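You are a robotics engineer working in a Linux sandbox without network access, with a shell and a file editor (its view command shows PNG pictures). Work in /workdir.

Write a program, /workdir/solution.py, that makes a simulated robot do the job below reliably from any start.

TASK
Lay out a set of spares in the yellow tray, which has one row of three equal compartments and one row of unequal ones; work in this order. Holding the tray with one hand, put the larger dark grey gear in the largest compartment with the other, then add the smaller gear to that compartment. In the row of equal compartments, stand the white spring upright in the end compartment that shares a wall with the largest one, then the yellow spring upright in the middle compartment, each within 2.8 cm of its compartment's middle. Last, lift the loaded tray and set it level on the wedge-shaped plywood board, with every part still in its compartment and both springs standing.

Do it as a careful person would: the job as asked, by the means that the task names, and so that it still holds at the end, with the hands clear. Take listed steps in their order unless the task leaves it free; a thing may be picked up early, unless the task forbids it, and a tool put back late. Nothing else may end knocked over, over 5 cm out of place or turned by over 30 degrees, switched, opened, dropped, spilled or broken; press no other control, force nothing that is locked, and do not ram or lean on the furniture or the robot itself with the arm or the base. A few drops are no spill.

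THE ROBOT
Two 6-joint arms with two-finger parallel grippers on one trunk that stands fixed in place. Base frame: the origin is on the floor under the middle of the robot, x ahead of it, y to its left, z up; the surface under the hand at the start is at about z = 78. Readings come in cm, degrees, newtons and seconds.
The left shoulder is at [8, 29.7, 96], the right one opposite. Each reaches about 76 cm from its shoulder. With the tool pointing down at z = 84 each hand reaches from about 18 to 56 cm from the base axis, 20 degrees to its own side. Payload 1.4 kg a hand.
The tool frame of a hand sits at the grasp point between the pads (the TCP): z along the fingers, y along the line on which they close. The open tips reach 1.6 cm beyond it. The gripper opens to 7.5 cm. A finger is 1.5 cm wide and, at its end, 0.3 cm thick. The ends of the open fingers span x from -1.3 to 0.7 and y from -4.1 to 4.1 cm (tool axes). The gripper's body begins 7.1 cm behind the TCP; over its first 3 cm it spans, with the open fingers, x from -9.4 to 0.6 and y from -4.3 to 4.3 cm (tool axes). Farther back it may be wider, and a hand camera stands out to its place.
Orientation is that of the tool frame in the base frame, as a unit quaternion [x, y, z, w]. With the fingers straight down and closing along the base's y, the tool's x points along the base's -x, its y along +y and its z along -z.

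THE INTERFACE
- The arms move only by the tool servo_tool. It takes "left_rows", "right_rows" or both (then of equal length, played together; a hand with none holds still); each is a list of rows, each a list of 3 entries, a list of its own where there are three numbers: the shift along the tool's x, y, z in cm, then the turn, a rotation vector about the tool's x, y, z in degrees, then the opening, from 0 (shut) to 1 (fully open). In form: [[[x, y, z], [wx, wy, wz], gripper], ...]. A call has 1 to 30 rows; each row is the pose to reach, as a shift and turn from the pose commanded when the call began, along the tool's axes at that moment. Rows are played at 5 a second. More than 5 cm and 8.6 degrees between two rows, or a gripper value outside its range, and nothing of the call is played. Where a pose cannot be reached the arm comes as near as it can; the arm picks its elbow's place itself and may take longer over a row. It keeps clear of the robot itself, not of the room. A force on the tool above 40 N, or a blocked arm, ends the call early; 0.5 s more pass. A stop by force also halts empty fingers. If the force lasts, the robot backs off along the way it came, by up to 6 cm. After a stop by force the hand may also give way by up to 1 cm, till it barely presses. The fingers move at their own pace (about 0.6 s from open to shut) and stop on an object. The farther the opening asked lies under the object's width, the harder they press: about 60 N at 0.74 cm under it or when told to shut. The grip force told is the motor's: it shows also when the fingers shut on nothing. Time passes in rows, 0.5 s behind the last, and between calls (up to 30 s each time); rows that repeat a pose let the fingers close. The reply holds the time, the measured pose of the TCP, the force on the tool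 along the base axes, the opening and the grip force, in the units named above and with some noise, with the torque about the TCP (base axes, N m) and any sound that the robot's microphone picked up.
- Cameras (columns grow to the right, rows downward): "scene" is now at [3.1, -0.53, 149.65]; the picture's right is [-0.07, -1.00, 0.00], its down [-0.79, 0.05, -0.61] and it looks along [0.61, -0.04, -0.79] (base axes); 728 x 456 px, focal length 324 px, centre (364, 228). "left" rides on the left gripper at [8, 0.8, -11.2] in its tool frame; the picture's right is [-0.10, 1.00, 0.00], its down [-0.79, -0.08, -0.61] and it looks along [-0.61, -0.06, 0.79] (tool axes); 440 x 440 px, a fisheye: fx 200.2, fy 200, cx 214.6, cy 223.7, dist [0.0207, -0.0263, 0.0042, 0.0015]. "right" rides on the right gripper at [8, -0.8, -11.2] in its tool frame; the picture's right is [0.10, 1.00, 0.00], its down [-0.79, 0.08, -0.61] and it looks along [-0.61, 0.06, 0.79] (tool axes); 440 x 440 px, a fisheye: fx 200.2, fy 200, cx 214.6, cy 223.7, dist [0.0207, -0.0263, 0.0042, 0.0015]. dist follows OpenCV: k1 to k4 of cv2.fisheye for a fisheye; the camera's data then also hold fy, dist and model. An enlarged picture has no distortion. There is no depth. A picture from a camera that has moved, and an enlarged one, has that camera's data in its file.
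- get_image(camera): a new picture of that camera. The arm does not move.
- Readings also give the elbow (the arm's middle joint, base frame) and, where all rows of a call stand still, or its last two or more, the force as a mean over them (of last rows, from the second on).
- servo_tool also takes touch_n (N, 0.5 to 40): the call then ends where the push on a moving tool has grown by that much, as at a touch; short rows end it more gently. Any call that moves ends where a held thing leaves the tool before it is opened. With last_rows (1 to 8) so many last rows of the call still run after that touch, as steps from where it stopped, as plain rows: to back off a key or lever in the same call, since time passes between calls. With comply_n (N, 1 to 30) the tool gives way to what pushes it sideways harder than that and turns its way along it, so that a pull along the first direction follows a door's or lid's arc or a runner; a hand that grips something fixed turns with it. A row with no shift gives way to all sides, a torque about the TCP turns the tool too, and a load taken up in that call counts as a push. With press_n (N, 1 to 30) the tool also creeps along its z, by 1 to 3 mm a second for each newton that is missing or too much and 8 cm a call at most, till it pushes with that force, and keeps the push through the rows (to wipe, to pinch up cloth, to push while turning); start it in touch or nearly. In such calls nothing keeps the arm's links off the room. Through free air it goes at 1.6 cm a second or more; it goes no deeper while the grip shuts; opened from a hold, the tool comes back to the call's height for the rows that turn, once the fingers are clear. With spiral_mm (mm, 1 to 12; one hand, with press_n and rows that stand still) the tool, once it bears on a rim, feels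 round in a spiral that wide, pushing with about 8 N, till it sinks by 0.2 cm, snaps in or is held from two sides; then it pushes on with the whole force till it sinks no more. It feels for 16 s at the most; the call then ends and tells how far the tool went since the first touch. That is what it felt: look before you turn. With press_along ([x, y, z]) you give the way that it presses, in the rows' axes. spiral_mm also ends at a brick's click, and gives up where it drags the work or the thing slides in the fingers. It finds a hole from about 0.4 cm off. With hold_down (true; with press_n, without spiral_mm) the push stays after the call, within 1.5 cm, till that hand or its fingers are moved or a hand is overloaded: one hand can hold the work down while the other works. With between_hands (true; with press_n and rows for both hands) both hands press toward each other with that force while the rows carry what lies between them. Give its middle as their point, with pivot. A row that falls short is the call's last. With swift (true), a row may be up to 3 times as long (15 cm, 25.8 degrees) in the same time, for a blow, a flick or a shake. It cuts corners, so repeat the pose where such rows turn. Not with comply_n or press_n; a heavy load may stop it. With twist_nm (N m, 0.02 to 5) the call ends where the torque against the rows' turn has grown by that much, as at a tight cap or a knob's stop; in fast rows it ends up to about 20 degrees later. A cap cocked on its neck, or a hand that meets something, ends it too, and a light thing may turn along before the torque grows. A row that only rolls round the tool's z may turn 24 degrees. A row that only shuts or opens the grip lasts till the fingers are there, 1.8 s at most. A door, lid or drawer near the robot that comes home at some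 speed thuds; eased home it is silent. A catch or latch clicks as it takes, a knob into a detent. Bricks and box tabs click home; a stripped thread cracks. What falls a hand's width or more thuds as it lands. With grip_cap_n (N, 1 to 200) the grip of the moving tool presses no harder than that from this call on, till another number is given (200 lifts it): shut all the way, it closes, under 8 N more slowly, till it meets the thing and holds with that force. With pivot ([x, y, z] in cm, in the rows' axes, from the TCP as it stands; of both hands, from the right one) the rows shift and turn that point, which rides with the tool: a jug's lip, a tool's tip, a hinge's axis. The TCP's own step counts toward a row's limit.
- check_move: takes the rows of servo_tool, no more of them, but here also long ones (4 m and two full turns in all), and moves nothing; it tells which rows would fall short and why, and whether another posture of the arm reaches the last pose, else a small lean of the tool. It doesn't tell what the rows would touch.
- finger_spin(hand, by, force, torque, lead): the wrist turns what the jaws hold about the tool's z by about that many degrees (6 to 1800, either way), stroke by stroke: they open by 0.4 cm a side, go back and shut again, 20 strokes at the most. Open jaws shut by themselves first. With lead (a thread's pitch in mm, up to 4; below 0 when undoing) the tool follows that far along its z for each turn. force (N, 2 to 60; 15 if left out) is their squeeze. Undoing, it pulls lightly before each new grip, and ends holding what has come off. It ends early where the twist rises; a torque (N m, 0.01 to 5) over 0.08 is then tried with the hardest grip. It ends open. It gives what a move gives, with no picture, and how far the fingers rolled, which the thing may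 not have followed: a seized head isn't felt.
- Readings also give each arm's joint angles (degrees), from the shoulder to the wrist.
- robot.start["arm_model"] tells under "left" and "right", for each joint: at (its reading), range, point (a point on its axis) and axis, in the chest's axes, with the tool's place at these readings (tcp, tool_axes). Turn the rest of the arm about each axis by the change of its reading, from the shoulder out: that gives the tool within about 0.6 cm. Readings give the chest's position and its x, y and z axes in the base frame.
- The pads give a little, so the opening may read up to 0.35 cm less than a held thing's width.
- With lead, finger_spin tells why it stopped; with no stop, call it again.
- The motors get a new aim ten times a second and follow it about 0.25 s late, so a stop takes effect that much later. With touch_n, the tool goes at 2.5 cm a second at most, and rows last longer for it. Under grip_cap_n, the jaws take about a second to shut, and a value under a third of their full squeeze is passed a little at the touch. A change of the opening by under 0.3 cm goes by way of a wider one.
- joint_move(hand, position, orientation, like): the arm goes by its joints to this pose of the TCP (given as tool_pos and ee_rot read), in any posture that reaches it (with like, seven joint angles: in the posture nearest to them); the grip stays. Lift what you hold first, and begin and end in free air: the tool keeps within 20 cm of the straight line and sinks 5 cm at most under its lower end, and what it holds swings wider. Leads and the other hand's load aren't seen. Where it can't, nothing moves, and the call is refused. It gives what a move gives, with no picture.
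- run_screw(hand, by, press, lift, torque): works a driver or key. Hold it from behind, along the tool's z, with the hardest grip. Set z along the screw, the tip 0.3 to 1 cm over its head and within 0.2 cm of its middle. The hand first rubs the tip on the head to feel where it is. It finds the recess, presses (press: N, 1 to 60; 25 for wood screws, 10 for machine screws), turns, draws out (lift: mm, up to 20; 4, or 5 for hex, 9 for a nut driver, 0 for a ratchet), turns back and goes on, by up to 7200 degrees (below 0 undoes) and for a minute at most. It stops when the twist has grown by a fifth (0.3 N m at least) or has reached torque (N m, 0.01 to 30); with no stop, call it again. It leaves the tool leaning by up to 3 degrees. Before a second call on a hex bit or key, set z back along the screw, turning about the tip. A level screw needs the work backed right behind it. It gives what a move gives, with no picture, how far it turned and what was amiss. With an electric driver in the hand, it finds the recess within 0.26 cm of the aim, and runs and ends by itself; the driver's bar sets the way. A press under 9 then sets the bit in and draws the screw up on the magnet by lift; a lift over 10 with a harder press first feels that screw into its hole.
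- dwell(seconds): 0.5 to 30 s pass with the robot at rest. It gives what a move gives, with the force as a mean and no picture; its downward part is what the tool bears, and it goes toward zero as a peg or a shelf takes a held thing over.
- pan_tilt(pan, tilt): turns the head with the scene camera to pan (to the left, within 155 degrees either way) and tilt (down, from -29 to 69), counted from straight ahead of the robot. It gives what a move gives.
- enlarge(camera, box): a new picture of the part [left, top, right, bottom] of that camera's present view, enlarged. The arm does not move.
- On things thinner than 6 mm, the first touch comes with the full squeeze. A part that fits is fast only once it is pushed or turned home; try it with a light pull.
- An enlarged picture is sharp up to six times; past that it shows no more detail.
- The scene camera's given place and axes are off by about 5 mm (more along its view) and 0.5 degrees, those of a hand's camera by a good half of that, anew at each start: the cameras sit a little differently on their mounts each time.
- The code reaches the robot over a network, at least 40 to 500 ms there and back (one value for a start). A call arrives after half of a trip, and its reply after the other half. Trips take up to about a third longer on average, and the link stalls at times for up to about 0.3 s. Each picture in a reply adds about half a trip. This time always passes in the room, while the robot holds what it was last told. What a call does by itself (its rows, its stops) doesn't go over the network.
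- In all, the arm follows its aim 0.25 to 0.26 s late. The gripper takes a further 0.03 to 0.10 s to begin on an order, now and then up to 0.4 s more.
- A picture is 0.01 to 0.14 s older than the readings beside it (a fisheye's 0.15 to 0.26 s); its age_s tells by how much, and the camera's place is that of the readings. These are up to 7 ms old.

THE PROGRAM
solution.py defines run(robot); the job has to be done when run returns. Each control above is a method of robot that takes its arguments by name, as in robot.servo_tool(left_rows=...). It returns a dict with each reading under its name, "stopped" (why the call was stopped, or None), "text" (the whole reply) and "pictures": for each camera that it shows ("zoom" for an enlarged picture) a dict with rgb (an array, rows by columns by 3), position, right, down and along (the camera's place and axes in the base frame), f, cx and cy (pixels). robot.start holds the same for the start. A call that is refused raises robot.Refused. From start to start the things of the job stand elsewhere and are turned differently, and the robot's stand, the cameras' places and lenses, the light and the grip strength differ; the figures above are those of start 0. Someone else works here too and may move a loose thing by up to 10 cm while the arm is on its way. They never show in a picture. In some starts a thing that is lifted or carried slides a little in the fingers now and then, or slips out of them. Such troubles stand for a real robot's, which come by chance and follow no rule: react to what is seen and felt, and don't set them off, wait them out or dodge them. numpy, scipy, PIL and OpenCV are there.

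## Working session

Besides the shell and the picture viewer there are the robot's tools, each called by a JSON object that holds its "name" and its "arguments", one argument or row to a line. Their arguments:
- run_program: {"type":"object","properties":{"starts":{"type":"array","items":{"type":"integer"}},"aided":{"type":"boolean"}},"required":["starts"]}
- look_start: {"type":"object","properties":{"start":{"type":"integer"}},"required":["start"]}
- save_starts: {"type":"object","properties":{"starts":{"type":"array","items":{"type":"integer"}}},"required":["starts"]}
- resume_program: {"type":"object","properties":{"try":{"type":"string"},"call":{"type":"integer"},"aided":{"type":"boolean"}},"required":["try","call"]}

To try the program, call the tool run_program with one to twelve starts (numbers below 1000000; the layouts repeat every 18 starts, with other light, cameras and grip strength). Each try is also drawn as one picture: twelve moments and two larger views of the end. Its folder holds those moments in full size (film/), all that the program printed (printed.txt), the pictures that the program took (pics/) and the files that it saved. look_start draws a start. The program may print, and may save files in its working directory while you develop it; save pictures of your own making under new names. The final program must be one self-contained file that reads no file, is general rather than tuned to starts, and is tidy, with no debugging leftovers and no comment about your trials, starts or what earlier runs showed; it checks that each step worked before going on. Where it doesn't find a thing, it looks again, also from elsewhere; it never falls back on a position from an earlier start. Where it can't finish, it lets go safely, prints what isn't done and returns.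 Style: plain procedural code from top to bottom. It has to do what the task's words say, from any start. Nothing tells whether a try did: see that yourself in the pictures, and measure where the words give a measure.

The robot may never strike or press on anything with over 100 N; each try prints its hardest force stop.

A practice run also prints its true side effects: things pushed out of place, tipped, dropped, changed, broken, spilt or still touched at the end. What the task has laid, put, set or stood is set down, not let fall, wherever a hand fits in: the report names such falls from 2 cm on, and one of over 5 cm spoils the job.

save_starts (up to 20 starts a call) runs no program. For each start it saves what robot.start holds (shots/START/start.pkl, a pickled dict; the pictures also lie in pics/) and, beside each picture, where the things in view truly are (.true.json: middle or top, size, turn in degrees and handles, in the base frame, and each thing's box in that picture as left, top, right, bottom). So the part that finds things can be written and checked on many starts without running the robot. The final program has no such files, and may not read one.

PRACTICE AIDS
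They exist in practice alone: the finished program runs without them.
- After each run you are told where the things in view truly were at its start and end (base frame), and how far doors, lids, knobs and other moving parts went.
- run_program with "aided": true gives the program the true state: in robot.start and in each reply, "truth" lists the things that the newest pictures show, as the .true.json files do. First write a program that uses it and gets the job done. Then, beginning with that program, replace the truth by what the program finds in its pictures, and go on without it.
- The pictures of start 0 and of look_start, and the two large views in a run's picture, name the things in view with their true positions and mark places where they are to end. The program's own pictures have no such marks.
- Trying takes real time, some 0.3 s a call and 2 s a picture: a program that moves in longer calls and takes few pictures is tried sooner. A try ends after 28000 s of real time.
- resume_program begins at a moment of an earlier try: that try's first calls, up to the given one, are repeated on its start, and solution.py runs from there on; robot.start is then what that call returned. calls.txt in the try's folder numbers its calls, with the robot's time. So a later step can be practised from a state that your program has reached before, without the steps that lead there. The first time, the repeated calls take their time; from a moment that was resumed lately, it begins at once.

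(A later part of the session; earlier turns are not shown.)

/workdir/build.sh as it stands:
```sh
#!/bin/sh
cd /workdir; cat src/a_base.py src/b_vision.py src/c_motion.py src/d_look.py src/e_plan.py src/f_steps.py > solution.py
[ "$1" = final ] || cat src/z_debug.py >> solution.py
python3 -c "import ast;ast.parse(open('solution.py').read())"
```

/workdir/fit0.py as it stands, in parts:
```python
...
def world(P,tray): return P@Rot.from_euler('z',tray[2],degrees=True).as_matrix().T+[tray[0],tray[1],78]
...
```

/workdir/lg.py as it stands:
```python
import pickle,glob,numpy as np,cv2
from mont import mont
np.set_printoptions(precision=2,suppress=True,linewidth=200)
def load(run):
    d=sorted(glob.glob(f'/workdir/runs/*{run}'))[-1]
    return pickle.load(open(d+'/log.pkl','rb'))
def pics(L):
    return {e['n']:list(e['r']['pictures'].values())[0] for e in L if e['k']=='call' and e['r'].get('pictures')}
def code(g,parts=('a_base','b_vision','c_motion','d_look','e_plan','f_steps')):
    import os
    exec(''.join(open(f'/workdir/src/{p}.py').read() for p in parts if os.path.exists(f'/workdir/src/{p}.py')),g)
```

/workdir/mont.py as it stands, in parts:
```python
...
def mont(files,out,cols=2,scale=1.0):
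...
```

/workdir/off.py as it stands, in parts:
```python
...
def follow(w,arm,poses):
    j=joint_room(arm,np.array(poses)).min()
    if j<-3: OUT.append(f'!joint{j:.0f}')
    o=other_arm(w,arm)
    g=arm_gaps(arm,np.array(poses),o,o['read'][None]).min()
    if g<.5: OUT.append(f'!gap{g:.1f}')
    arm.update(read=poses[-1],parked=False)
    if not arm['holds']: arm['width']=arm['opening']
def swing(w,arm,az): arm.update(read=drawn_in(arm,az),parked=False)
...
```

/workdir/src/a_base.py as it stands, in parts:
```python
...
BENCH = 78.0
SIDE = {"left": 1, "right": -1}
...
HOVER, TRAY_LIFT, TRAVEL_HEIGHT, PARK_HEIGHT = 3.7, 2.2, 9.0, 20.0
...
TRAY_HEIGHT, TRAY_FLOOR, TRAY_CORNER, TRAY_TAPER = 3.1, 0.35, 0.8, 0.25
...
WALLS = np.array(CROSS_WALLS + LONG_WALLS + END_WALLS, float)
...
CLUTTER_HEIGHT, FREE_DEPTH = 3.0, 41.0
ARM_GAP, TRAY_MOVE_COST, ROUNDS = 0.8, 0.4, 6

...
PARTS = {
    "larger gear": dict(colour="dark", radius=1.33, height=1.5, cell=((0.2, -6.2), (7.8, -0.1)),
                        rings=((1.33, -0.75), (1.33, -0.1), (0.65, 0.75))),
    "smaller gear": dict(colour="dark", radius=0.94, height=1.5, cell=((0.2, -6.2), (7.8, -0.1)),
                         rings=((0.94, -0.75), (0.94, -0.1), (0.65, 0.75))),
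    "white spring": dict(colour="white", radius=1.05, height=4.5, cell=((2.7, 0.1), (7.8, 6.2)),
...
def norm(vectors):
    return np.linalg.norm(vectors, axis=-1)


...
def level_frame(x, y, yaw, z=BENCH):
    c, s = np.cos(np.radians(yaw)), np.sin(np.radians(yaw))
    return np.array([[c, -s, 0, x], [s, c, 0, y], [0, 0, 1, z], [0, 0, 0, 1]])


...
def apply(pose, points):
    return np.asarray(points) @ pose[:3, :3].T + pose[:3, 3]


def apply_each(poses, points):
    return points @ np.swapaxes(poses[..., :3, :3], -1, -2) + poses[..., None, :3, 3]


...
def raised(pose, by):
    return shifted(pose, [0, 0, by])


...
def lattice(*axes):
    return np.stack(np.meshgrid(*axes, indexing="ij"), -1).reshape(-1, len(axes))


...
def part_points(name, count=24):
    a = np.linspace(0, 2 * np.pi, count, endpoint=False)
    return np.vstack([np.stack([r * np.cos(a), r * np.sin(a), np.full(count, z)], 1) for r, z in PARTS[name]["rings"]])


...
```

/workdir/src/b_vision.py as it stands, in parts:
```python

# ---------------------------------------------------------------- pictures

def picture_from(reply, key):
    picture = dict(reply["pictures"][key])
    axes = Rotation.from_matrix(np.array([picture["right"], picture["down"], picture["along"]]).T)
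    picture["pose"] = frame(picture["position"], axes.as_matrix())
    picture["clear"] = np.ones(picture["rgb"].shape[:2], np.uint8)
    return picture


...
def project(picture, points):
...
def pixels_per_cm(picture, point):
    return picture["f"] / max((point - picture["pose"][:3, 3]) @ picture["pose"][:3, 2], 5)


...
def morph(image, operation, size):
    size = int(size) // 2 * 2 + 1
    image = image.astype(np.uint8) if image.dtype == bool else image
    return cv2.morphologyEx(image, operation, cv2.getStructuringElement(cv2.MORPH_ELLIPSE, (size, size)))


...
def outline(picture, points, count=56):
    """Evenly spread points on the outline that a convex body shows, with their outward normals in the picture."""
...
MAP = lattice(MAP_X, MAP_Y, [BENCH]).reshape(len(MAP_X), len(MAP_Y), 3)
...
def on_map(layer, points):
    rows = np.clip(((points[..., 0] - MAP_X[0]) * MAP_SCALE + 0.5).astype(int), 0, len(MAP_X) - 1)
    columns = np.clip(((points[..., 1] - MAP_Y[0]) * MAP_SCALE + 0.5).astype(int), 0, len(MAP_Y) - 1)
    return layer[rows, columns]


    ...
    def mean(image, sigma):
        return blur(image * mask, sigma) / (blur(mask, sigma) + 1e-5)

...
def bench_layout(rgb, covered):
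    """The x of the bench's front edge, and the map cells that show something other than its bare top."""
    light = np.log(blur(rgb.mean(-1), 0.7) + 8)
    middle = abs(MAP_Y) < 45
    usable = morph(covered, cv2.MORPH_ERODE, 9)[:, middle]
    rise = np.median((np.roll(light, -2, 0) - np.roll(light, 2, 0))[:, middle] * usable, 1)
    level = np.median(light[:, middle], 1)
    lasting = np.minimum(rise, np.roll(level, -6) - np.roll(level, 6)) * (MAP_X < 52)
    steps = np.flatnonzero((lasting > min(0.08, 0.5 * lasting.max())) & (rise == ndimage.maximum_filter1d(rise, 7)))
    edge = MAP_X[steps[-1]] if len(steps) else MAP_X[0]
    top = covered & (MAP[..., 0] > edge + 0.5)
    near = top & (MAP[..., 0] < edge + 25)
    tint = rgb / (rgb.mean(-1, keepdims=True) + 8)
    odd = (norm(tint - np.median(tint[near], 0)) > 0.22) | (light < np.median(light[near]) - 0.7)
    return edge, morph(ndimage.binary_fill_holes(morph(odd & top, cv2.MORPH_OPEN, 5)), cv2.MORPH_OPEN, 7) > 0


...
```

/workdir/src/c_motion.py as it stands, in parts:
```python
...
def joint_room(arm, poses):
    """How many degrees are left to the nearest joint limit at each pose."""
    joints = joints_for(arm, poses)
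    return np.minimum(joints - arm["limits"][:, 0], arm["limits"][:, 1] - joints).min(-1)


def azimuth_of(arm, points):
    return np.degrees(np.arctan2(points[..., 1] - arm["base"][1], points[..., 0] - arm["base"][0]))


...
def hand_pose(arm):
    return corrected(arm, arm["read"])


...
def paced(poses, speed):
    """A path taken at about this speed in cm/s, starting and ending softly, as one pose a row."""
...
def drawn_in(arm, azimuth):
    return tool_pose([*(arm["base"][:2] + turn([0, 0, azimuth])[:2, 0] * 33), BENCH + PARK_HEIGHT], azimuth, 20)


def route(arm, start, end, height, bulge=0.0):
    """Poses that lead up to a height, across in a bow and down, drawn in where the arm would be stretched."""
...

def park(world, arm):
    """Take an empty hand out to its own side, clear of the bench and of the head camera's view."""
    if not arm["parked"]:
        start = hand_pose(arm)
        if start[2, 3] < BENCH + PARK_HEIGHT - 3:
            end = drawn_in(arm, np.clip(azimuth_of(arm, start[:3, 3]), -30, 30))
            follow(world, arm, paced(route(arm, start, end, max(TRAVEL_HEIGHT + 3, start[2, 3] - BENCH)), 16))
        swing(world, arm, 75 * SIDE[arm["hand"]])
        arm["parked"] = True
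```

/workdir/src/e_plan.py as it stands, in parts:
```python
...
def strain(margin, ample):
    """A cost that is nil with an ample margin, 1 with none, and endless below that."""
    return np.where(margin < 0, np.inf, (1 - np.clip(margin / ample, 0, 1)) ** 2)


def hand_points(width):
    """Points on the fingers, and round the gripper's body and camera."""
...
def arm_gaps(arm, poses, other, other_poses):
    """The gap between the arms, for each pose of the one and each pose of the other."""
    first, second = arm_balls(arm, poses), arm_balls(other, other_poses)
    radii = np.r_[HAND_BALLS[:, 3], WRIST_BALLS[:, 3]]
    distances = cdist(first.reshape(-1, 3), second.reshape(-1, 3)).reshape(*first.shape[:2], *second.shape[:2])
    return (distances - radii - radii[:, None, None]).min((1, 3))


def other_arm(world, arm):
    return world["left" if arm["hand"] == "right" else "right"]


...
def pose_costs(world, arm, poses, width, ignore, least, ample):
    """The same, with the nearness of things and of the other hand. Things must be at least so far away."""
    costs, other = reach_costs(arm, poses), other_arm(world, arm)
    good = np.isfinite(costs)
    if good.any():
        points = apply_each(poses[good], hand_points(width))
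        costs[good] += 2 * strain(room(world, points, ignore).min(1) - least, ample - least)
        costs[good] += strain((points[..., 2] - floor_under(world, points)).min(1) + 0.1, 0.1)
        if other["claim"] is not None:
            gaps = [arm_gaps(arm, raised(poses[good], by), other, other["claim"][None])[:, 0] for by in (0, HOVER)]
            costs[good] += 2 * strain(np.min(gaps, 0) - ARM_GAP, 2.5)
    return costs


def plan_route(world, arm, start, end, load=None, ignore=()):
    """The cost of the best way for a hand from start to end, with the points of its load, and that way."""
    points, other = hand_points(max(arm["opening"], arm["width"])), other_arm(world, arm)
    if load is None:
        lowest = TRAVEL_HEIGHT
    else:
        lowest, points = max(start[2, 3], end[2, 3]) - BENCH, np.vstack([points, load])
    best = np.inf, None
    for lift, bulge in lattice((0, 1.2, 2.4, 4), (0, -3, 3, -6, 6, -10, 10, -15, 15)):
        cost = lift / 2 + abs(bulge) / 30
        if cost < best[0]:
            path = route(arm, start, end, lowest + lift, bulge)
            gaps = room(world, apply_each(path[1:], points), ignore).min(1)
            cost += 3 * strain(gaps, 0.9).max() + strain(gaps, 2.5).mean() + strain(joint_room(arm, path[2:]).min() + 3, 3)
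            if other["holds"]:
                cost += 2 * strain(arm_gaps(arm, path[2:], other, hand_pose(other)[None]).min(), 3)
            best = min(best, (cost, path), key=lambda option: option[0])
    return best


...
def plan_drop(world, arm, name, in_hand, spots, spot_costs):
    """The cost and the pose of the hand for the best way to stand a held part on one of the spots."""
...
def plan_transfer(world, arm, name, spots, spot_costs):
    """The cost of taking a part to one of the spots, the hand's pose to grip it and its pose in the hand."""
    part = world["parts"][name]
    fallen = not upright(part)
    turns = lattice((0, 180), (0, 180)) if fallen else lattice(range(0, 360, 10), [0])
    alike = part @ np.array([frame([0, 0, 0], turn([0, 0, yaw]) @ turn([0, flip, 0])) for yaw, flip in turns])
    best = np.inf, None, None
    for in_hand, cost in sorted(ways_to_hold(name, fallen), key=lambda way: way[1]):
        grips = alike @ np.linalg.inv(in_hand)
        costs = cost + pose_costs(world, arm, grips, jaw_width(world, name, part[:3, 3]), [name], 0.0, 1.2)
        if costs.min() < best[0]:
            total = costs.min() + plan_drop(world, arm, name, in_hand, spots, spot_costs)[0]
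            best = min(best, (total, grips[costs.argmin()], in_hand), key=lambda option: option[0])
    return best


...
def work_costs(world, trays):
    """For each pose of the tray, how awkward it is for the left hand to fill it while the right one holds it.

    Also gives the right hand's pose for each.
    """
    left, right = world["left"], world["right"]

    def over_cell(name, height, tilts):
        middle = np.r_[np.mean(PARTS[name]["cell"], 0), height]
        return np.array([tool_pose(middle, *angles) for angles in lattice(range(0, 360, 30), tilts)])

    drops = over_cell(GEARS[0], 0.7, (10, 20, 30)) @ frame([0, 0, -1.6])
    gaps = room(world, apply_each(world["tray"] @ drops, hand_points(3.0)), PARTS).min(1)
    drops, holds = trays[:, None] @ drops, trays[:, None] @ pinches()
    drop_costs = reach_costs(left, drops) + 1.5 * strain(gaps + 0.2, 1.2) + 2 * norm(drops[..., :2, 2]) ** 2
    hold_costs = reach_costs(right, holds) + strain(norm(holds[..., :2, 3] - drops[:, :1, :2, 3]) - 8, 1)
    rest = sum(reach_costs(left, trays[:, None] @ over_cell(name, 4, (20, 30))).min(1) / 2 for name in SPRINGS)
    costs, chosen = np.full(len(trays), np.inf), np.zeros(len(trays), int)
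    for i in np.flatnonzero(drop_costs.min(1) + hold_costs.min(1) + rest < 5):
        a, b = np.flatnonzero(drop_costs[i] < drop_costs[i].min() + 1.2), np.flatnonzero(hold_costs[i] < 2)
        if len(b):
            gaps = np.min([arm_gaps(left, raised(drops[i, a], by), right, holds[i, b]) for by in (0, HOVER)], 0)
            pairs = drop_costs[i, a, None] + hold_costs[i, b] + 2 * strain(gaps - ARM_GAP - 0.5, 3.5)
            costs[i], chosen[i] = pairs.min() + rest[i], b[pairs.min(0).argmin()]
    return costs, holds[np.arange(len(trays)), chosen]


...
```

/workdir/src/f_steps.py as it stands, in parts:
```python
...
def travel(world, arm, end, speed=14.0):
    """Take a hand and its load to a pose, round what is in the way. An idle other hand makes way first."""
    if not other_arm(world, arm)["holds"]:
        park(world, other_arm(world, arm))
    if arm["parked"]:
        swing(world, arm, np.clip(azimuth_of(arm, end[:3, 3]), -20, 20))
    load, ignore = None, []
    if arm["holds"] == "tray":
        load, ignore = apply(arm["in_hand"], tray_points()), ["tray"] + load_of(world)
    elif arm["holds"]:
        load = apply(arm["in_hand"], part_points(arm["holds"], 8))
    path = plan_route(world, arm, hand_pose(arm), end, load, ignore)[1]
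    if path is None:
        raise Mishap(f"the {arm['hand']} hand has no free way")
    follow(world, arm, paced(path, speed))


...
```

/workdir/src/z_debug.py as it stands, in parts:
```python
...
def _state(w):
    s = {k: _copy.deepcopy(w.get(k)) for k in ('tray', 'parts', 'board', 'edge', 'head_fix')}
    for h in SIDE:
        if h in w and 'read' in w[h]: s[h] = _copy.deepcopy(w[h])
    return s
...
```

```bash
cd /workdir && cat > ed.py <<'E'
def sub(f,*pairs):
    p=f'/workdir/src/{f}.py';s=open(p).read()
    for a,b in zip(pairs[::2],pairs[1::2]):
        assert s.count(a)==1,(s.count(a),a)
        s=s.replace(a,b)
    open(p,'w').write(s)
def fn(f,text,after=None):
    """replace (or insert after `after`) the top-level function(s) in text"""
    import re
    p=f'/workdir/src/{f}.py';s=open(p).read()
    def where(name):
        a=s.find(f'\ndef {name}(')
        if a<0: return None
        m=re.search(r'\n\n\n(?=\S)',s[a+1:]);return a+1,(a+1+m.start() if m else len(s.rstrip('\n')))
    for t in re.split(r'\n\n\n(?=def )',text.strip('\n')):
        name=re.match(r'def (\w+)',t).group(1);w=where(name)
        if w: s=s[:w[0]]+t+s[w[1]:]
        else:
            w=where(after);s=s[:w[1]]+'\n\n\n'+t+s[w[1]:]
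        after=name
    open(p,'w').write(s)
def rm(f,name):
    import re
    p=f'/workdir/src/{f}.py';s=open(p).read();a=s.index(f'\ndef {name}(');m=re.search(r'\n\n\n(?=\S)',s[a+1:])
    open(p,'w').write(s[:a+1]+s[a+1+m.end():] if m else s[:a-1])
E
python3 - <<'E'
from ed import *
fn('e_plan','''
def wall_room(points):
    """How far points in the tray's frame are from its walls."""
    x, y, z = np.moveaxis(points, -1, 0)
    beside = np.full(x.shape, np.inf)
    for (x0, y0), (x1, y1) in WALLS:
        beside = np.minimum(beside, np.maximum(np.maximum(x0 - x, x - x1), np.maximum(y0 - y, y - y1)))
    return np.maximum(beside - 0.1, z - TRAY_HEIGHT)


def room(world, points, ignore=()):
    """How far each point is from the nearest thing on the bench."""
    gap = np.maximum(on_map(world["clutter"], points), points[..., 2] - BENCH - CLUTTER_HEIGHT)
    gap = np.minimum(gap, world["edge"] + FREE_DEPTH - points[..., 0])
    if "tray" not in ignore:
        gap = np.minimum(gap, wall_room(apply(np.linalg.inv(world["tray"]), points)))
    for name, pose in world["parts"].items():
        if name not in ignore:
            x, y, z = np.moveaxis(apply(np.linalg.inv(pose), points), -1, 0)
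            gap = np.minimum(gap, np.maximum(np.hypot(x, y) - PARTS[name]["radius"], abs(z) - PARTS[name]["height"] / 2))
    return gap
''',after='other_arm')
fn('e_plan','''
def plan_route(world, arm, start, end, load=None, ignore=()):
    """The cost of the best way for a hand from start to end, with the points of its load, and that way."""
    points, other = hand_points(max(arm["opening"], arm["width"])), other_arm(world, arm)
    if load is None:
        lowest = TRAVEL_HEIGHT
    else:
        lowest, points = max(start[2, 3], end[2, 3]) - BENCH, np.vstack([points, load])
    best = np.inf, None
    for lift, bulge in lattice((0, 1.2, 2.4, 4), (0, -3, 3, -6, 6, -10, 10, -15, 15)):
        cost = lift / 2 + abs(bulge) / 30
        if cost < best[0]:
            path = route(arm, start, end, lowest + lift, bulge)
            cost += 3 * squeeze(room(world, apply_each(path, points), ignore).min(1), 0.9) + squeeze(joint_room(arm, path) + 3, 3)
            if other["claim"] is not None:
                cost += 2 * squeeze(arm_gaps(arm, path, other, other["claim"][None])[:, 0], 3)
            best = min(best, (cost, path), key=lambda option: option[0])
    return best
''')
fn('e_plan','''
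def squeeze(margins, ample):
    """The cost of the margins along a way. It may be as tight as its ends are, but otherwise must not touch."""
    if margins.min() < min(0, margins[0] - 0.2, margins[-1] - 0.2):
        return np.inf
    return max(0, 1 - margins[2:-2].min() / ample) ** 2 + (np.maximum(0, 1 - margins / ample / 2.5) ** 2).mean() / 3
''',after='strain')
sub('e_plan','gaps = room(world, apply_each(world["tray"] @ drops, hand_points(3.0)), PARTS).min(1)','gaps = wall_room(apply_each(drops, hand_points(3.0))).min(1)',
'''    costs, chosen = np.full''','''    rest += (trays[:, 1, 3] / 20) ** 2
    costs, chosen = np.full''',
'''            total = costs.min() + plan_drop(world, arm, name, in_hand, spots, spot_costs)[0]
            best = min(best, (total, grips[costs.argmin()], in_hand), key=lambda option: option[0])
''','''            grip = grips[costs.argmin()]
            total, drop = plan_drop(world, arm, name, in_hand, spots, spot_costs + costs.min())
            if total < best[0]:
                load = apply(in_hand, part_points(name, 8))
                total += plan_route(world, arm, raised(grip, HOVER + 0.4), raised(drop, HOVER), load, [name])[0] / 2
            best = min(best, (total, grip, in_hand), key=lambda option: option[0])
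''',
'''            costs[good] += 2 * strain(np.min(gaps, 0) - ARM_GAP, 2.5)
''','''            costs[good] += 2 * strain(np.min(gaps, 0) - ARM_GAP, 2.5)
            crossing = SIDE[arm["hand"]] * (azimuth_of(other, poses[:, :3, 3]) - azimuth_of(other, other["claim"][:3, 3])) < -10
            costs[crossing] = np.inf
''')
rm('c_motion','park')
fn('f_steps','''
def park(world, arm):
    """Take an empty hand out to its own side, clear of the bench and of the head camera's view."""
    if not arm["parked"]:
        start, end = hand_pose(arm), drawn_in(arm, 10 * SIDE[arm["hand"]])
        if start[2, 3] < BENCH + PARK_HEIGHT - 3:
            path = plan_route(world, arm, start, end)[1] if "clutter" in world else None
            follow(world, arm, paced(route(arm, start, end, PARK_HEIGHT - 5) if path is None else path, 16))
        swing(world, arm, 75 * SIDE[arm["hand"]])
        arm["parked"] = True
''',after='travel')
sub('f_steps','swing(world, arm, np.clip(azimuth_of(arm, end[:3, 3]), -20, 20))','swing(world, arm, 10 * SIDE[arm["hand"]])')
sub('a_base','ARM_GAP, TRAY','TIP_BOX = [140, 160, 290, 310]\nARM_GAP, TRAY')
sub('b_vision','''    return edge, morph(ndimage''','''    far = odd & top & (MAP[..., 0] > edge + 34)
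    if far.any():  # the flat mat is not in the way
        odd &= ~((MAP[..., 0] > edge + 31) & (norm(tint - np.median(tint[far], 0)) < 0.25) & (abs(light - np.median(light[far])) < 0.6))
    return edge, morph(ndimage''')
E
cat > offall.sh <<'E'
(python3 off.py $1 0 1 2 3 4 5 6 7 8 > v/o1 2>&1 & python3 off.py $1 9 10 11 12 13 14 15 16 17 > v/o2 2>&1; wait); cat v/o1 v/o2
E
sh offall.sh 0 | sed 's/ Wl[^]]*] Yl[^]]*]//'
```

```text
0  Tl(49,4,120;5,-0,t8) Ll[t15 r0.2 g3] Sl[t30 r0.5 g3] Tr(42,-21,150;-5,-2,t31) 2s
1  Tr(60,8,100;-8,4,t31) Lr[t25 @43,12] Ll[t35 r0.4 g4] Sl[t30 r-0.1 g5] Tr(52,-47,20;-8,4,t31) 2s
2  Tr(45,-8,100;5,0,t20) Lr[t30 @50,9] Ll[t15 r0.2 g3] Sl[t40 r0.4 g3] Tr(57,-43,-30;-5,-3,t8) 2s
3  Tr(48,-4,140;5,-0,t8) Lr[t25 @43,12] Ll[t15 r0.2 g3] Sl[t30 r0.5 g3] Tr(55,-46,80;-5,-2,t31) 2s
4  Ll[t15 @53,27] Ll[t5 r0.6 g4] Sl[t30 r0.2 g3] Tr(48,-24,60;-6,6,t20) 3s
5  Tl(50,0,100;-3,4,t20) Lr[t35 @48,15] Ll[t15 r0.2 g3] Sl[t30 r0.2 g3] Tr(57,-35,90;-5,-2,t31) 2s
6  Tl(49,12,120;0,-3,t8) Ll[t40 r0.4 g4] Sl[t15 r0.2 g4] Tr(50,-14,120;-5,-2,t41) 1s
7  Tl(43,8,40;2,-6,t31) Ll[t15 @38,21] Ll[t25 r0.1 g3] Sl[t30 r-0.1 g5] Tr(43,-31,150;-5,-3,t8) 7s
8  Tl(49,4,120;5,-0,t8) Ll[t35 r0.4 g4] Sl[t10 r0.5 g3] Tr(43,-21,130;-5,-2,t31) 2s
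9  Tl(46,-4,120;6,-0,t20) Lr[t35 @53,9] Ll[t15 r0.2 g3] Sl[t30 r0.5 g3] Tr(55,-27,70;-5,-3,t20) 7s
10  Ll[t15 @38,18] Ll[t10 r0.6 g5] Sl[t30 r0.2 g5] Tr(51,-13,60;-6,6,t20) 3s
11  Tl(46,12,40;-3,-6,t20) Ll[t15 @40,24] Ll[t5 r0.8 g5] Sl[t15 r0.1 g3] Tr(50,-29,10;-3,-6,t31) 8s
12  Tr(43,4,40;-3,-6,t31) Lr[t30 @38,18] Ll[t30 r-0.0 g4] Sl[t10 r-0.1 g3] Tr(46,-36,110;-5,-3,t8) 7s
13  Tl(46,0,120;6,-0,t31) Lr[t25 @38,12] Ll[t15 r0.2 g3] Sl[t30 r0.5 g3] Tr(56,-31,100;-5,-3,t20) 7s
14  Tl(43,4,40;-3,3,t8) Ll[t25 @53,15] Ll[t30 r-0.0 g4] Sl[t10 r-0.1 g3] Tr(44,-33,-70;-2,-6,t8) 3s
15  Tr(46,0,140;6,-0,t20) Lr[t40 @56,9] Ll[t20 r0.2 g4] Sl[t30 r0.5 g3] Tr(46,0,120;-5,-3,t20) Tr(46,0,120;-5,-3,t20) Tr(46,0,120;-5,-3,t20) 8s
16  Lr[t25 @38,15] Ll[t15 r0.2 g3] Sl[t30 r0.5 g3] Tr(52,-34,110;-5,-3,t20) 3s
17  Tl(43,4,60;0,-3,t8) Ll[t30 @56,15] Ll[t15 r0.6 g5] Sl[t25 r0.5 g5] Tr(47,-26,130;-5,-3,t8) 2s
```

```bash
cd /workdir && ./build.sh && cat > rep.py <<'E'
"""compact report of aided runs: python3 rep.py RUNPREFIX [starts]"""
from lg import *;import sys,re,os
code(globals())
def ident(L):
    """truth per call for the job's things, keyed L,S,a,b,T,B"""
    out={};last={}
    for e in L:
        if e['k'] not in('call','start') or not e['r'].get('truth'): continue
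        cur={};sp=[]
        for t in e['r']['truth']:
            if 'centre' not in t: continue
            if 'pinion' in t['name']: cur['L' if max(t['size'][:2])>2.3 else 'S']=t
            elif t['name']=='parts tray': cur['T']=t
            elif 'plyw' in t['name']: cur['B']=t
            elif 'shock spring' in t['name']: sp.append(t)
        d=lambda t,k:norm(np.array(t['centre'])-last[k]['centre'])**.5 if k in last else 1.5
        if len(sp)==2: cur['a'],cur['b']=sp if d(sp[0],'a')+d(sp[1],'b')<=d(sp[1],'a')+d(sp[0],'b') else sp[::-1]
        elif sp: cur[min('ab',key=lambda k:d(sp[0],k))]=sp[0]
        last.update(cur);out[e.get('n',0)]=dict(last)
    return out
def at(TR,n): return TR[max(k for k in TR if k<=n)] if TR else {}
def verdict(t):
    if 'T' not in t: return ''
    T=level_frame(*t['T']['centre'][:2],t['T']['yaw']);o=[]
    for k in 'LSab':
        p=apply(np.linalg.inv(T),t[k]['centre']);o.append(f"{k}({p[0]:.1f},{p[1]:.1f}"+(f",t{t[k]['tilt']}" if t[k]['tilt'] else '')+")")
    p=apply(np.linalg.inv(level_frame(*t['B']['centre'][:2],t['B']['yaw'])),t['T']['centre'])
    return ' '.join(o)+f" T({p[0]:.1f},{p[1]:.1f},z{p[2]:.1f},t{t['T']['tilt']})"
def line(L):
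    o=[];TR=ident(L);depth=[]
    for e in L:
        n=e.get('name')
        if e['k']=='in':
            depth.append(n)
            if n=='survey': o.append('|')
            if n=='pick_up': o.append(f"{e['a'][2][0].upper()}{e['a'][1][0]}@{e['n']}")
            if n=='set_down': o.append('>')
            if n=='grip_tray': o.append(f"{'T' if 'move_tray' in depth else 'H'}{e['a'][1][0]}@{e['n']}")
        if e['k'] in('out','err'): depth.pop()
        if e['k']=='out' and 'survey' not in depth:
            if n in('see_part','fit_tray','see_held_part') and e['r']: o.append(f"{e['r'][1]*100:.0f}")
            if n=='register' and e['r'] is None: o.append('noreg')
            if n=='set_fingers' and e['a'][2]==0: o.append(f"w{e['state'][e['a'][1]]['width']:.2f}")
        if e['k']=='err' and (not o or not o[-1].startswith('!')): o.append(f"!{e['n']}:{e['e'][8:110]}")
        if e['k']=='call' and any('out of reach' in k for k in e['r']): o.append(f"short@{e['n']}")
    return ' '.join(o)+'\n   => '+verdict(at(TR,1e9))
if __name__=='__main__':
    for d in sorted(glob.glob(f'runs/{sys.argv[1]}_start*'),key=lambda d:int(d.split('start')[1])):
        s=d.split('start')[1]
        if len(sys.argv)>2 and s not in sys.argv[2:]: continue
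        print(s,line(pickle.load(open(d+'/log.pkl','rb'))))
E
```

```text
(no output)
```

{"name": "run_program", "arguments": {
  "starts": [0,3,16],
  "aided": true
}}

```text
start 0: the program ran to its end; ended at 354 s after 179 calls; force stops 0; side effects: none; picture: runs/009_start0/film.png
truly, at the start (base frame, cm): pinion gear middle [34.6, 7.9, 78.7], turned 13.0 degrees; parts tray middle [54.1, 19.7, 79.5], turned -151.0 degrees; parts tray large compartment top [49.1, 20.6, 78.2], turned -151.0 degrees; pinion gear middle [56.3, 34.3, 78.7], turned -122.0 degrees; shock spring middle [50.5, 37.4, 80.2], turned 88.0 degrees; parts tray top [54.1, 19.7, 78.4], turned -151.0 degrees; shock spring middle [40.5, 41.3, 80.2], turned -156.0 degrees; plywood offcut middle [41.5, -21.8, 78.4], turned 19.0 degrees; hex driver middle [75.3, -42.0, 79.2], turned -2.0 degrees; insulating tape middle [46.0, 49.7, 78.9], turned -90.0 degrees; hex driver middle [75.0, -45.2, 79.2], turned 1.0 degrees; hex driver middle [74.7, -48.4, 79.2], turned 4.0 degrees; rear left wheel middle [77.2, -17.6, 88.0], turned -90.0 degrees; rear left tyre warmer middle [77.2, -17.6, 87.9], turned -90.0 degrees; wheel wrench middle [71.0, -56.0, 79.3], turned -6.0 degrees
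truly, at the end (base frame, cm): pinion gear middle [49.1, 11.3, 79.1], turned -26.0 degrees; parts tray middle [49.4, 4.8, 79.5], turned 119.0 degrees; parts tray large compartment top [50.3, 9.7, 78.2], turned 119.0 degrees; pinion gear middle [51.1, 8.4, 79.1], turned 177.0 degrees; shock spring middle [50.5, 37.4, 80.2], turned 88.0 degrees; parts tray top [49.4, 4.8, 78.4], turned 119.0 degrees; shock spring middle [40.5, 41.3, 80.2], turned -156.0 degrees; plywood offcut middle [41.5, -21.8, 78.4], turned 19.0 degrees; insulating tape middle [46.0, 49.7, 78.9], turned -90.0 degrees; marker pen middle [42.0, -88.0, 78.9], turned -70.0 degrees
truly, parts that move: rear left body pad turns from -12 (shut) to 12 (open) degrees: -0 at the start, -0 to -0 on the way, -0 at the end; front left steering knuckle turns from -18 (shut) to 18 (open) degrees: 0 at the start, 0 to 0 on the way, 0 at the end; motor fan rotor turns from 0 (shut) to 360 (open) degrees: 0 at the start, 0 to 0 on the way, 0 at the end; front left wheel hub turns from 0 (shut) to 360 (open) degrees: -0 at the start, -0 to -0 on the way, -0 at the end; rear left wheel hub turns from 0 (shut) to 360 (open) degrees: 0 at the start, 0 to 0 on the way, 0 at the end
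Looking again, as the left hand was stopped: stopped in row 12 (left hand): the held thing left the tool; the commanded pose is now the measured one.
Looking again, as the larger gear has slipped out.
Looking again, as the larger gear is no longer as it was.
Looking again, as the white spring is no longer as it was.
Looking again, as the white spring is no longer as it was.
Looking again, as the white spring is no longer as it was.
Not done: the white spring is not in its place; the yellow spring is not in its place; the tray is not on the board

start 3: the program ran to its end; ended at 437 s after 225 calls; force stops 0; side effects: none; picture: runs/009_start3/film.png
truly, at the start (base frame, cm): pinion gear middle [49.8, -26.7, 78.7], turned -73.0 degrees; parts tray middle [53.7, -9.1, 79.5], turned -117.0 degrees; parts tray large compartment top [49.1, -11.1, 78.2], turned -117.0 degrees; pinion gear middle [59.8, 11.5, 78.7], turned 72.0 degrees; shock spring middle [56.8, 20.8, 80.2], turned 149.0 degrees; parts tray top [53.7, -9.1, 78.4], turned -117.0 degrees; shock spring middle [52.8, 13.3, 80.2], turned 124.0 degrees; plywood offcut middle [55.9, -45.8, 78.4], turned 155.0 degrees; insulating tape middle [51.0, 30.6, 78.9], turned -90.0 degrees
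truly, at the end (base frame, cm): pinion gear middle [47.3, 3.0, 79.1], turned -47.0 degrees; parts tray middle [49.5, -3.0, 79.5], turned 137.0 degrees; parts tray large compartment top [48.9, 2.0, 78.2], turned 137.0 degrees; pinion gear middle [59.8, 11.5, 78.7], turned 72.0 degrees; shock spring middle [56.8, 20.8, 80.2], turned 149.0 degrees; parts tray top [49.5, -3.0, 78.4], turned 137.0 degrees; shock spring middle [52.8, 13.3, 80.2], turned 124.0 degrees; plywood offcut middle [55.9, -45.8, 78.4], turned 155.0 degrees; marker pen middle [47.0, -83.0, 78.9], turned -70.0 degrees
truly, parts that move: motor fan rotor turns from 0 (shut) to 360 (open) degrees: 0 at the start, 0 to 0 on the way, 0 at the end; rear left body pad turns from -12 (shut) to 12 (open) degrees: -0 at the start, -0 to -0 on the way, -0 at the end; rear left wheel hub turns from 0 (shut) to 360 (open) degrees: 0 at the start, 0 to 0 on the way, 0 at the end; front left wheel hub turns from 0 (shut) to 360 (open) degrees: -0 at the start, -0 to -0 on the way, -0 at the end; front left steering knuckle turns from -18 (shut) to 18 (open) degrees: 0 at the start, 0 to 0 on the way, 0 at the end; left battery strap turns from 0 (shut) to 100 (open) degrees: -0 at the start, -0 to -0 on the way, -0 at the end
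Looking again, as the smaller gear is no longer as it was.
Looking again, as the smaller gear is no longer as it was.
Looking again, as the smaller gear is no longer as it was.
Looking again, as the smaller gear is no longer as it was.
Looking again, as the smaller gear is no longer as it was.
Looking again, as the smaller gear is no longer as it was.
Not done: the smaller gear is not in its place; the white spring is not in its place; the yellow spring is not in its place; the tray is not on the board

start 16: the program ran to its end; ended at 257 s after 166 calls; force stops 0; side effects: none; picture: runs/009_start16/film.png
truly, at the start (base frame, cm): pinion gear middle [37.3, -19.0, 78.7], turned -57.0 degrees; parts tray middle [45.5, 2.4, 79.5], turned 132.0 degrees; parts tray large compartment top [45.3, 7.4, 78.2], turned 132.0 degrees; pinion gear middle [58.6, 27.6, 78.7], turned -7.0 degrees; shock spring middle [55.7, 20.3, 80.2], turned 141.0 degrees; parts tray top [45.5, 2.4, 78.4], turned 132.0 degrees; shock spring middle [45.5, 16.0, 80.2], turned -78.0 degrees; plywood offcut middle [52.9, -33.4, 78.4], turned -171.0 degrees; insulating tape middle [46.0, 37.4, 78.9], turned -90.0 degrees
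truly, at the end (base frame, cm): pinion gear middle [52.6, -27.5, 79.9], turned -61.0 degrees; parts tray middle [52.0, -33.8, 80.3], turned 110.0 degrees; parts tray large compartment top [53.6, -29.1, 79.0], turned 110.0 degrees; pinion gear middle [54.0, -30.3, 79.9], turned -73.0 degrees; shock spring middle [47.1, -30.0, 81.4], turned 99.0 degrees; parts tray top [52.0, -33.8, 79.2], turned 110.0 degrees; shock spring middle [49.0, -34.9, 81.4], turned -84.0 degrees; plywood offcut middle [52.9, -33.4, 78.4], turned -171.0 degrees; marker pen middle [42.0, -83.0, 78.9], turned -70.0 degrees; insulating tape middle [46.0, 37.4, 78.9], turned -90.0 degrees
truly, parts that move: front left steering knuckle turns from -18 (shut) to 18 (open) degrees: 0 at the start, 0 to 0 on the way, 0 at the end; left battery strap turns from 0 (shut) to 100 (open) degrees: -0 at the start, -0 to -0 on the way, -0 at the end; rear left body pad turns from -12 (shut) to 12 (open) degrees: -0 at the start, -0 to -0 on the way, -0 at the end; rear left wheel hub turns from 0 (shut) to 360 (open) degrees: 0 at the start, 0 to 0 on the way, 0 at the end; front left wheel hub turns from 0 (shut) to 360 (open) degrees: -0 at the start, -0 to -0 on the way, -0 at the end; motor fan rotor turns from 0 (shut) to 360 (open) degrees: 0 at the start, 0 to 0 on the way, 0 at the end; front left body pad turns from -12 (shut) to 12 (open) degrees: -0 at the start, -0 to -0 on the way, -0 at the end
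Looking again, as the white spring is no longer as it was.
Looking again, as the white spring is no longer as it was.
Looking again, as neither hand can take the white spring.
Looking again, as the yellow spring is not in sight.
Looking again, as the yellow spring is not in sight.
Not done: the white spring is not in its place; the yellow spring is not in its place
```

```bash
cd /workdir; python3 rep.py 009; df -h . | tail -1; du -sh runs/009_start0
```

```text
0 | Tl@19 61 51 w0.13 55 54 55 60 Hr@41 79 56 w0.21 33 Ll@52 82 84 w2.55 > !60:the left hand was stopped: stopped in row 12 (left hand): the held thing left the tool; the commanded  > !65:the larger gear has slipped out') | Hr@77 93 53 w0.21 29 Ll@85 20 !88:the larger gear is no longer as it was') | Hr@98 85 48 w0.21 35 Ll@105 71 70 w2.57 > 57 92 Sl@121 76 85 w1.77 > 64 84 Wl@140 50 32 !148:the white spring is no longer as it was') | Wl@156 46 29 !162:the white spring is no longer as it was') | Wl@170 50 35 !175:the white spring is no longer as it was')
   => L(5.8,-2.9) S(2.3,-3.2) a(28.0,-16.8) b(36.2,-9.9) T(16.1,22.6,z1.5,t0)
3 | Tr@18 69 40 w0.14 46 58 59 70 Lr@37 83 83 w2.55 > 92 Hr@54 57 48 w0.24 37 Ll@62 78 76 w2.53 > 53 93 Sl@79 90 40 !84:the smaller gear is no longer as it was') | Hr@96 71 54 w0.24 43 Sl@106 91 32 !111:the smaller gear is no longer as it was') | Hr@123 68 67 w0.22 45 Sl@133 90 28 !139:the smaller gear is no longer as it was') | Hr@151 61 54 w0.24 62 Sl@160 90 40 !166:the smaller gear is no longer as it was') | Hr@178 75 51 w0.22 34 Sl@185 91 35 !190:the smaller gear is no longer as it was') | Hr@202 90 46 w0.22 33 Sl@212 91 40 !217:the smaller gear is no longer as it was')
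   => L(5.7,-2.9) S(2.4,-17.6) a(10.9,-22.4) b(8.7,-14.2) T(23.9,-36.1,z1.5,t0)
16 | Lr@18 96 97 w2.53 > 97 Hr@33 88 86 w0.22 38 Ll@42 70 78 w2.56 > 54 84 Sl@58 89 87 w1.79 > 41 80 Wl@77 44 !82:the white spring is no longer as it was') | Wl@88 38 !91:the white spring is no longer as it was') | Wl@97 48 48 w2.30 > 71 99 Yl@116 91 89 w2.24 > 82 66 Tr@131 90 62 w0.10 66 84 82 90 | !158:neither hand can take the white spring') | |
   => L(5.7,-2.7) S(2.6,-3.1) a(-0.0,3.2) b(5.2,3.3) T(1.0,0.3,z2.3,t0)
/dev/vda        252G  2.1G   80G   3% /
80M	runs/009_start0
```

```bash
cd /workdir && cat > show.py <<'E'
"""python3 show.py run:n ... -> v/a.png with part fits overlaid"""
from rep import *
def crop(im,c,h,out=300):
    im=cv2.copyMakeBorder(im,400,400,400,400,0);x,y=(np.clip(c,-200,800)+400).astype(int)
    return cv2.resize(im[y-h:y+h,x-h:x+h],(out,out),interpolation=cv2.INTER_CUBIC),np.array([x-h,y-h])-400,out/2/h
def posed(L,n):
    p=picture_from({'pictures':{'a':pics(L)[n]}},'a')
    for e in L:
        if e['k']=='out' and e.get('pose') is not None and e['r']==('pic',n): p['pose']=e['pose'];p['state']=e['state']
    if p.get('model')!='fisheye' and p['pose'][2,3]>130: p['pose']=picture_from({'pictures':{'a':p}},'a')['pose']@L[-1]['world']['head_fix']
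    return p
def view(L,n,cm=5,out=300):
    p=posed(L,n);fits=[(e['a'][2],e['r']) for e in L if e['k']=='out' and e['name']=='see_part' and e['a'][1]==('pic',n)]
    c=fits[0][1][0][:3,3] if len(fits)==1 else np.array(at(ident(L),n)['T']['centre'])
    im,o,k=crop(p['rgb'],project(p,c),min(250,int((cm if len(fits)==1 else 10)*pixels_per_cm(p,c))),out)
    for name,(pose,sc) in fits:
        if sc<max(f[1][1] for f in fits if f[0]==name): continue
        for q in project(p,outline(p,apply(pose,part_points(name)),28)[0]): cv2.circle(im,tuple(((q+.5-o)*k).astype(int).tolist()),1,(255,0,0),-1)
    cv2.putText(im,f'{n}',(3,14),0,.5,(255,0,255),1);return im
if __name__=='__main__':
    C={};ims=[]
    for a in sys.argv[1:]:
        r,ns=a.split(':');L=C.setdefault(r,None) or load(r);C[r]=L
        ims+=[view(L,int(n)) for n in ns.split(',')]
    mont(ims,'v/a.png',4,1)
E
python3 - <<'E'
from rep import *
L=load('009_start0');TR=ident(L)
for n in range(57,90):
    if n in TR and (n<62 or TR[n]['L']['centre']!=at(TR,n-1)['L']['centre']): t=TR[n]['L'];print(n,t['centre'],t['yaw'],t['tilt'])
print([ (e['n'],e['t'],e['r'].get('left_gripper_width'),len(e['kw'].get('left_rows',[]))) for e in L if e['k']=='call' and 57<=e['n']<=63])
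print([e['r']['text'][:200] for e in L if e['k']=='call' and e['n']==60],[k for e in L if e['k']=='call' and e['n']==60 for k in e['r']][-8:])
L=load('009_start16');print([n for n in pics(L) if n>140])
E
python3 show.py 009_start0:88,148,162,175 009_start3:84 009_start16:82,91,158
```

```text
57 [34.6, 7.9, 78.7] 13.0 0
58 [34.6, 7.9, 78.7] 13.0 0
59 [34.6, 7.9, 82.8] 14.0 1
60 [41.5, 12.3, 78.7] -4.0 0
61 [41.5, 12.3, 78.7] -4.0 0
87 [46.4, 20.3, 78.7] 24.0 0
[(57, 106.1, None, 0), (58, 109.4, 2.55, 3), (59, 111.6, 2.55, 7), (60, 114.6, 0.68, 12), (61, 118.9, 0.0, 17), (62, 118.9, None, 0), (63, 121.3, 0.0, 4)]
['time_s: 114.6\nleft_tool_pos: [49.37, 11.35, 84.21]\nleft_ee_rot: [0.476, 0.869, -0.068, 0.12]\nleft_ft_force: [4.9, -1.3, 1.6]\nleft_mean force: [-9.12, 3.06, 0.25]\nleft_wrist_torque: [0.04, 0.02, -0.07]'] ['right_elbow', "left joints allow a turn about the tool's z of", 'chest position', 'chest axes', 'head pan, tilt', 'stopped in row 12 (left hand)', 'truth', 'pictures']
[141, 144, 146, 147, 152, 155, 156, 157, 158, 159, 160, 161, 162, 163, 164, 165, 166]
```

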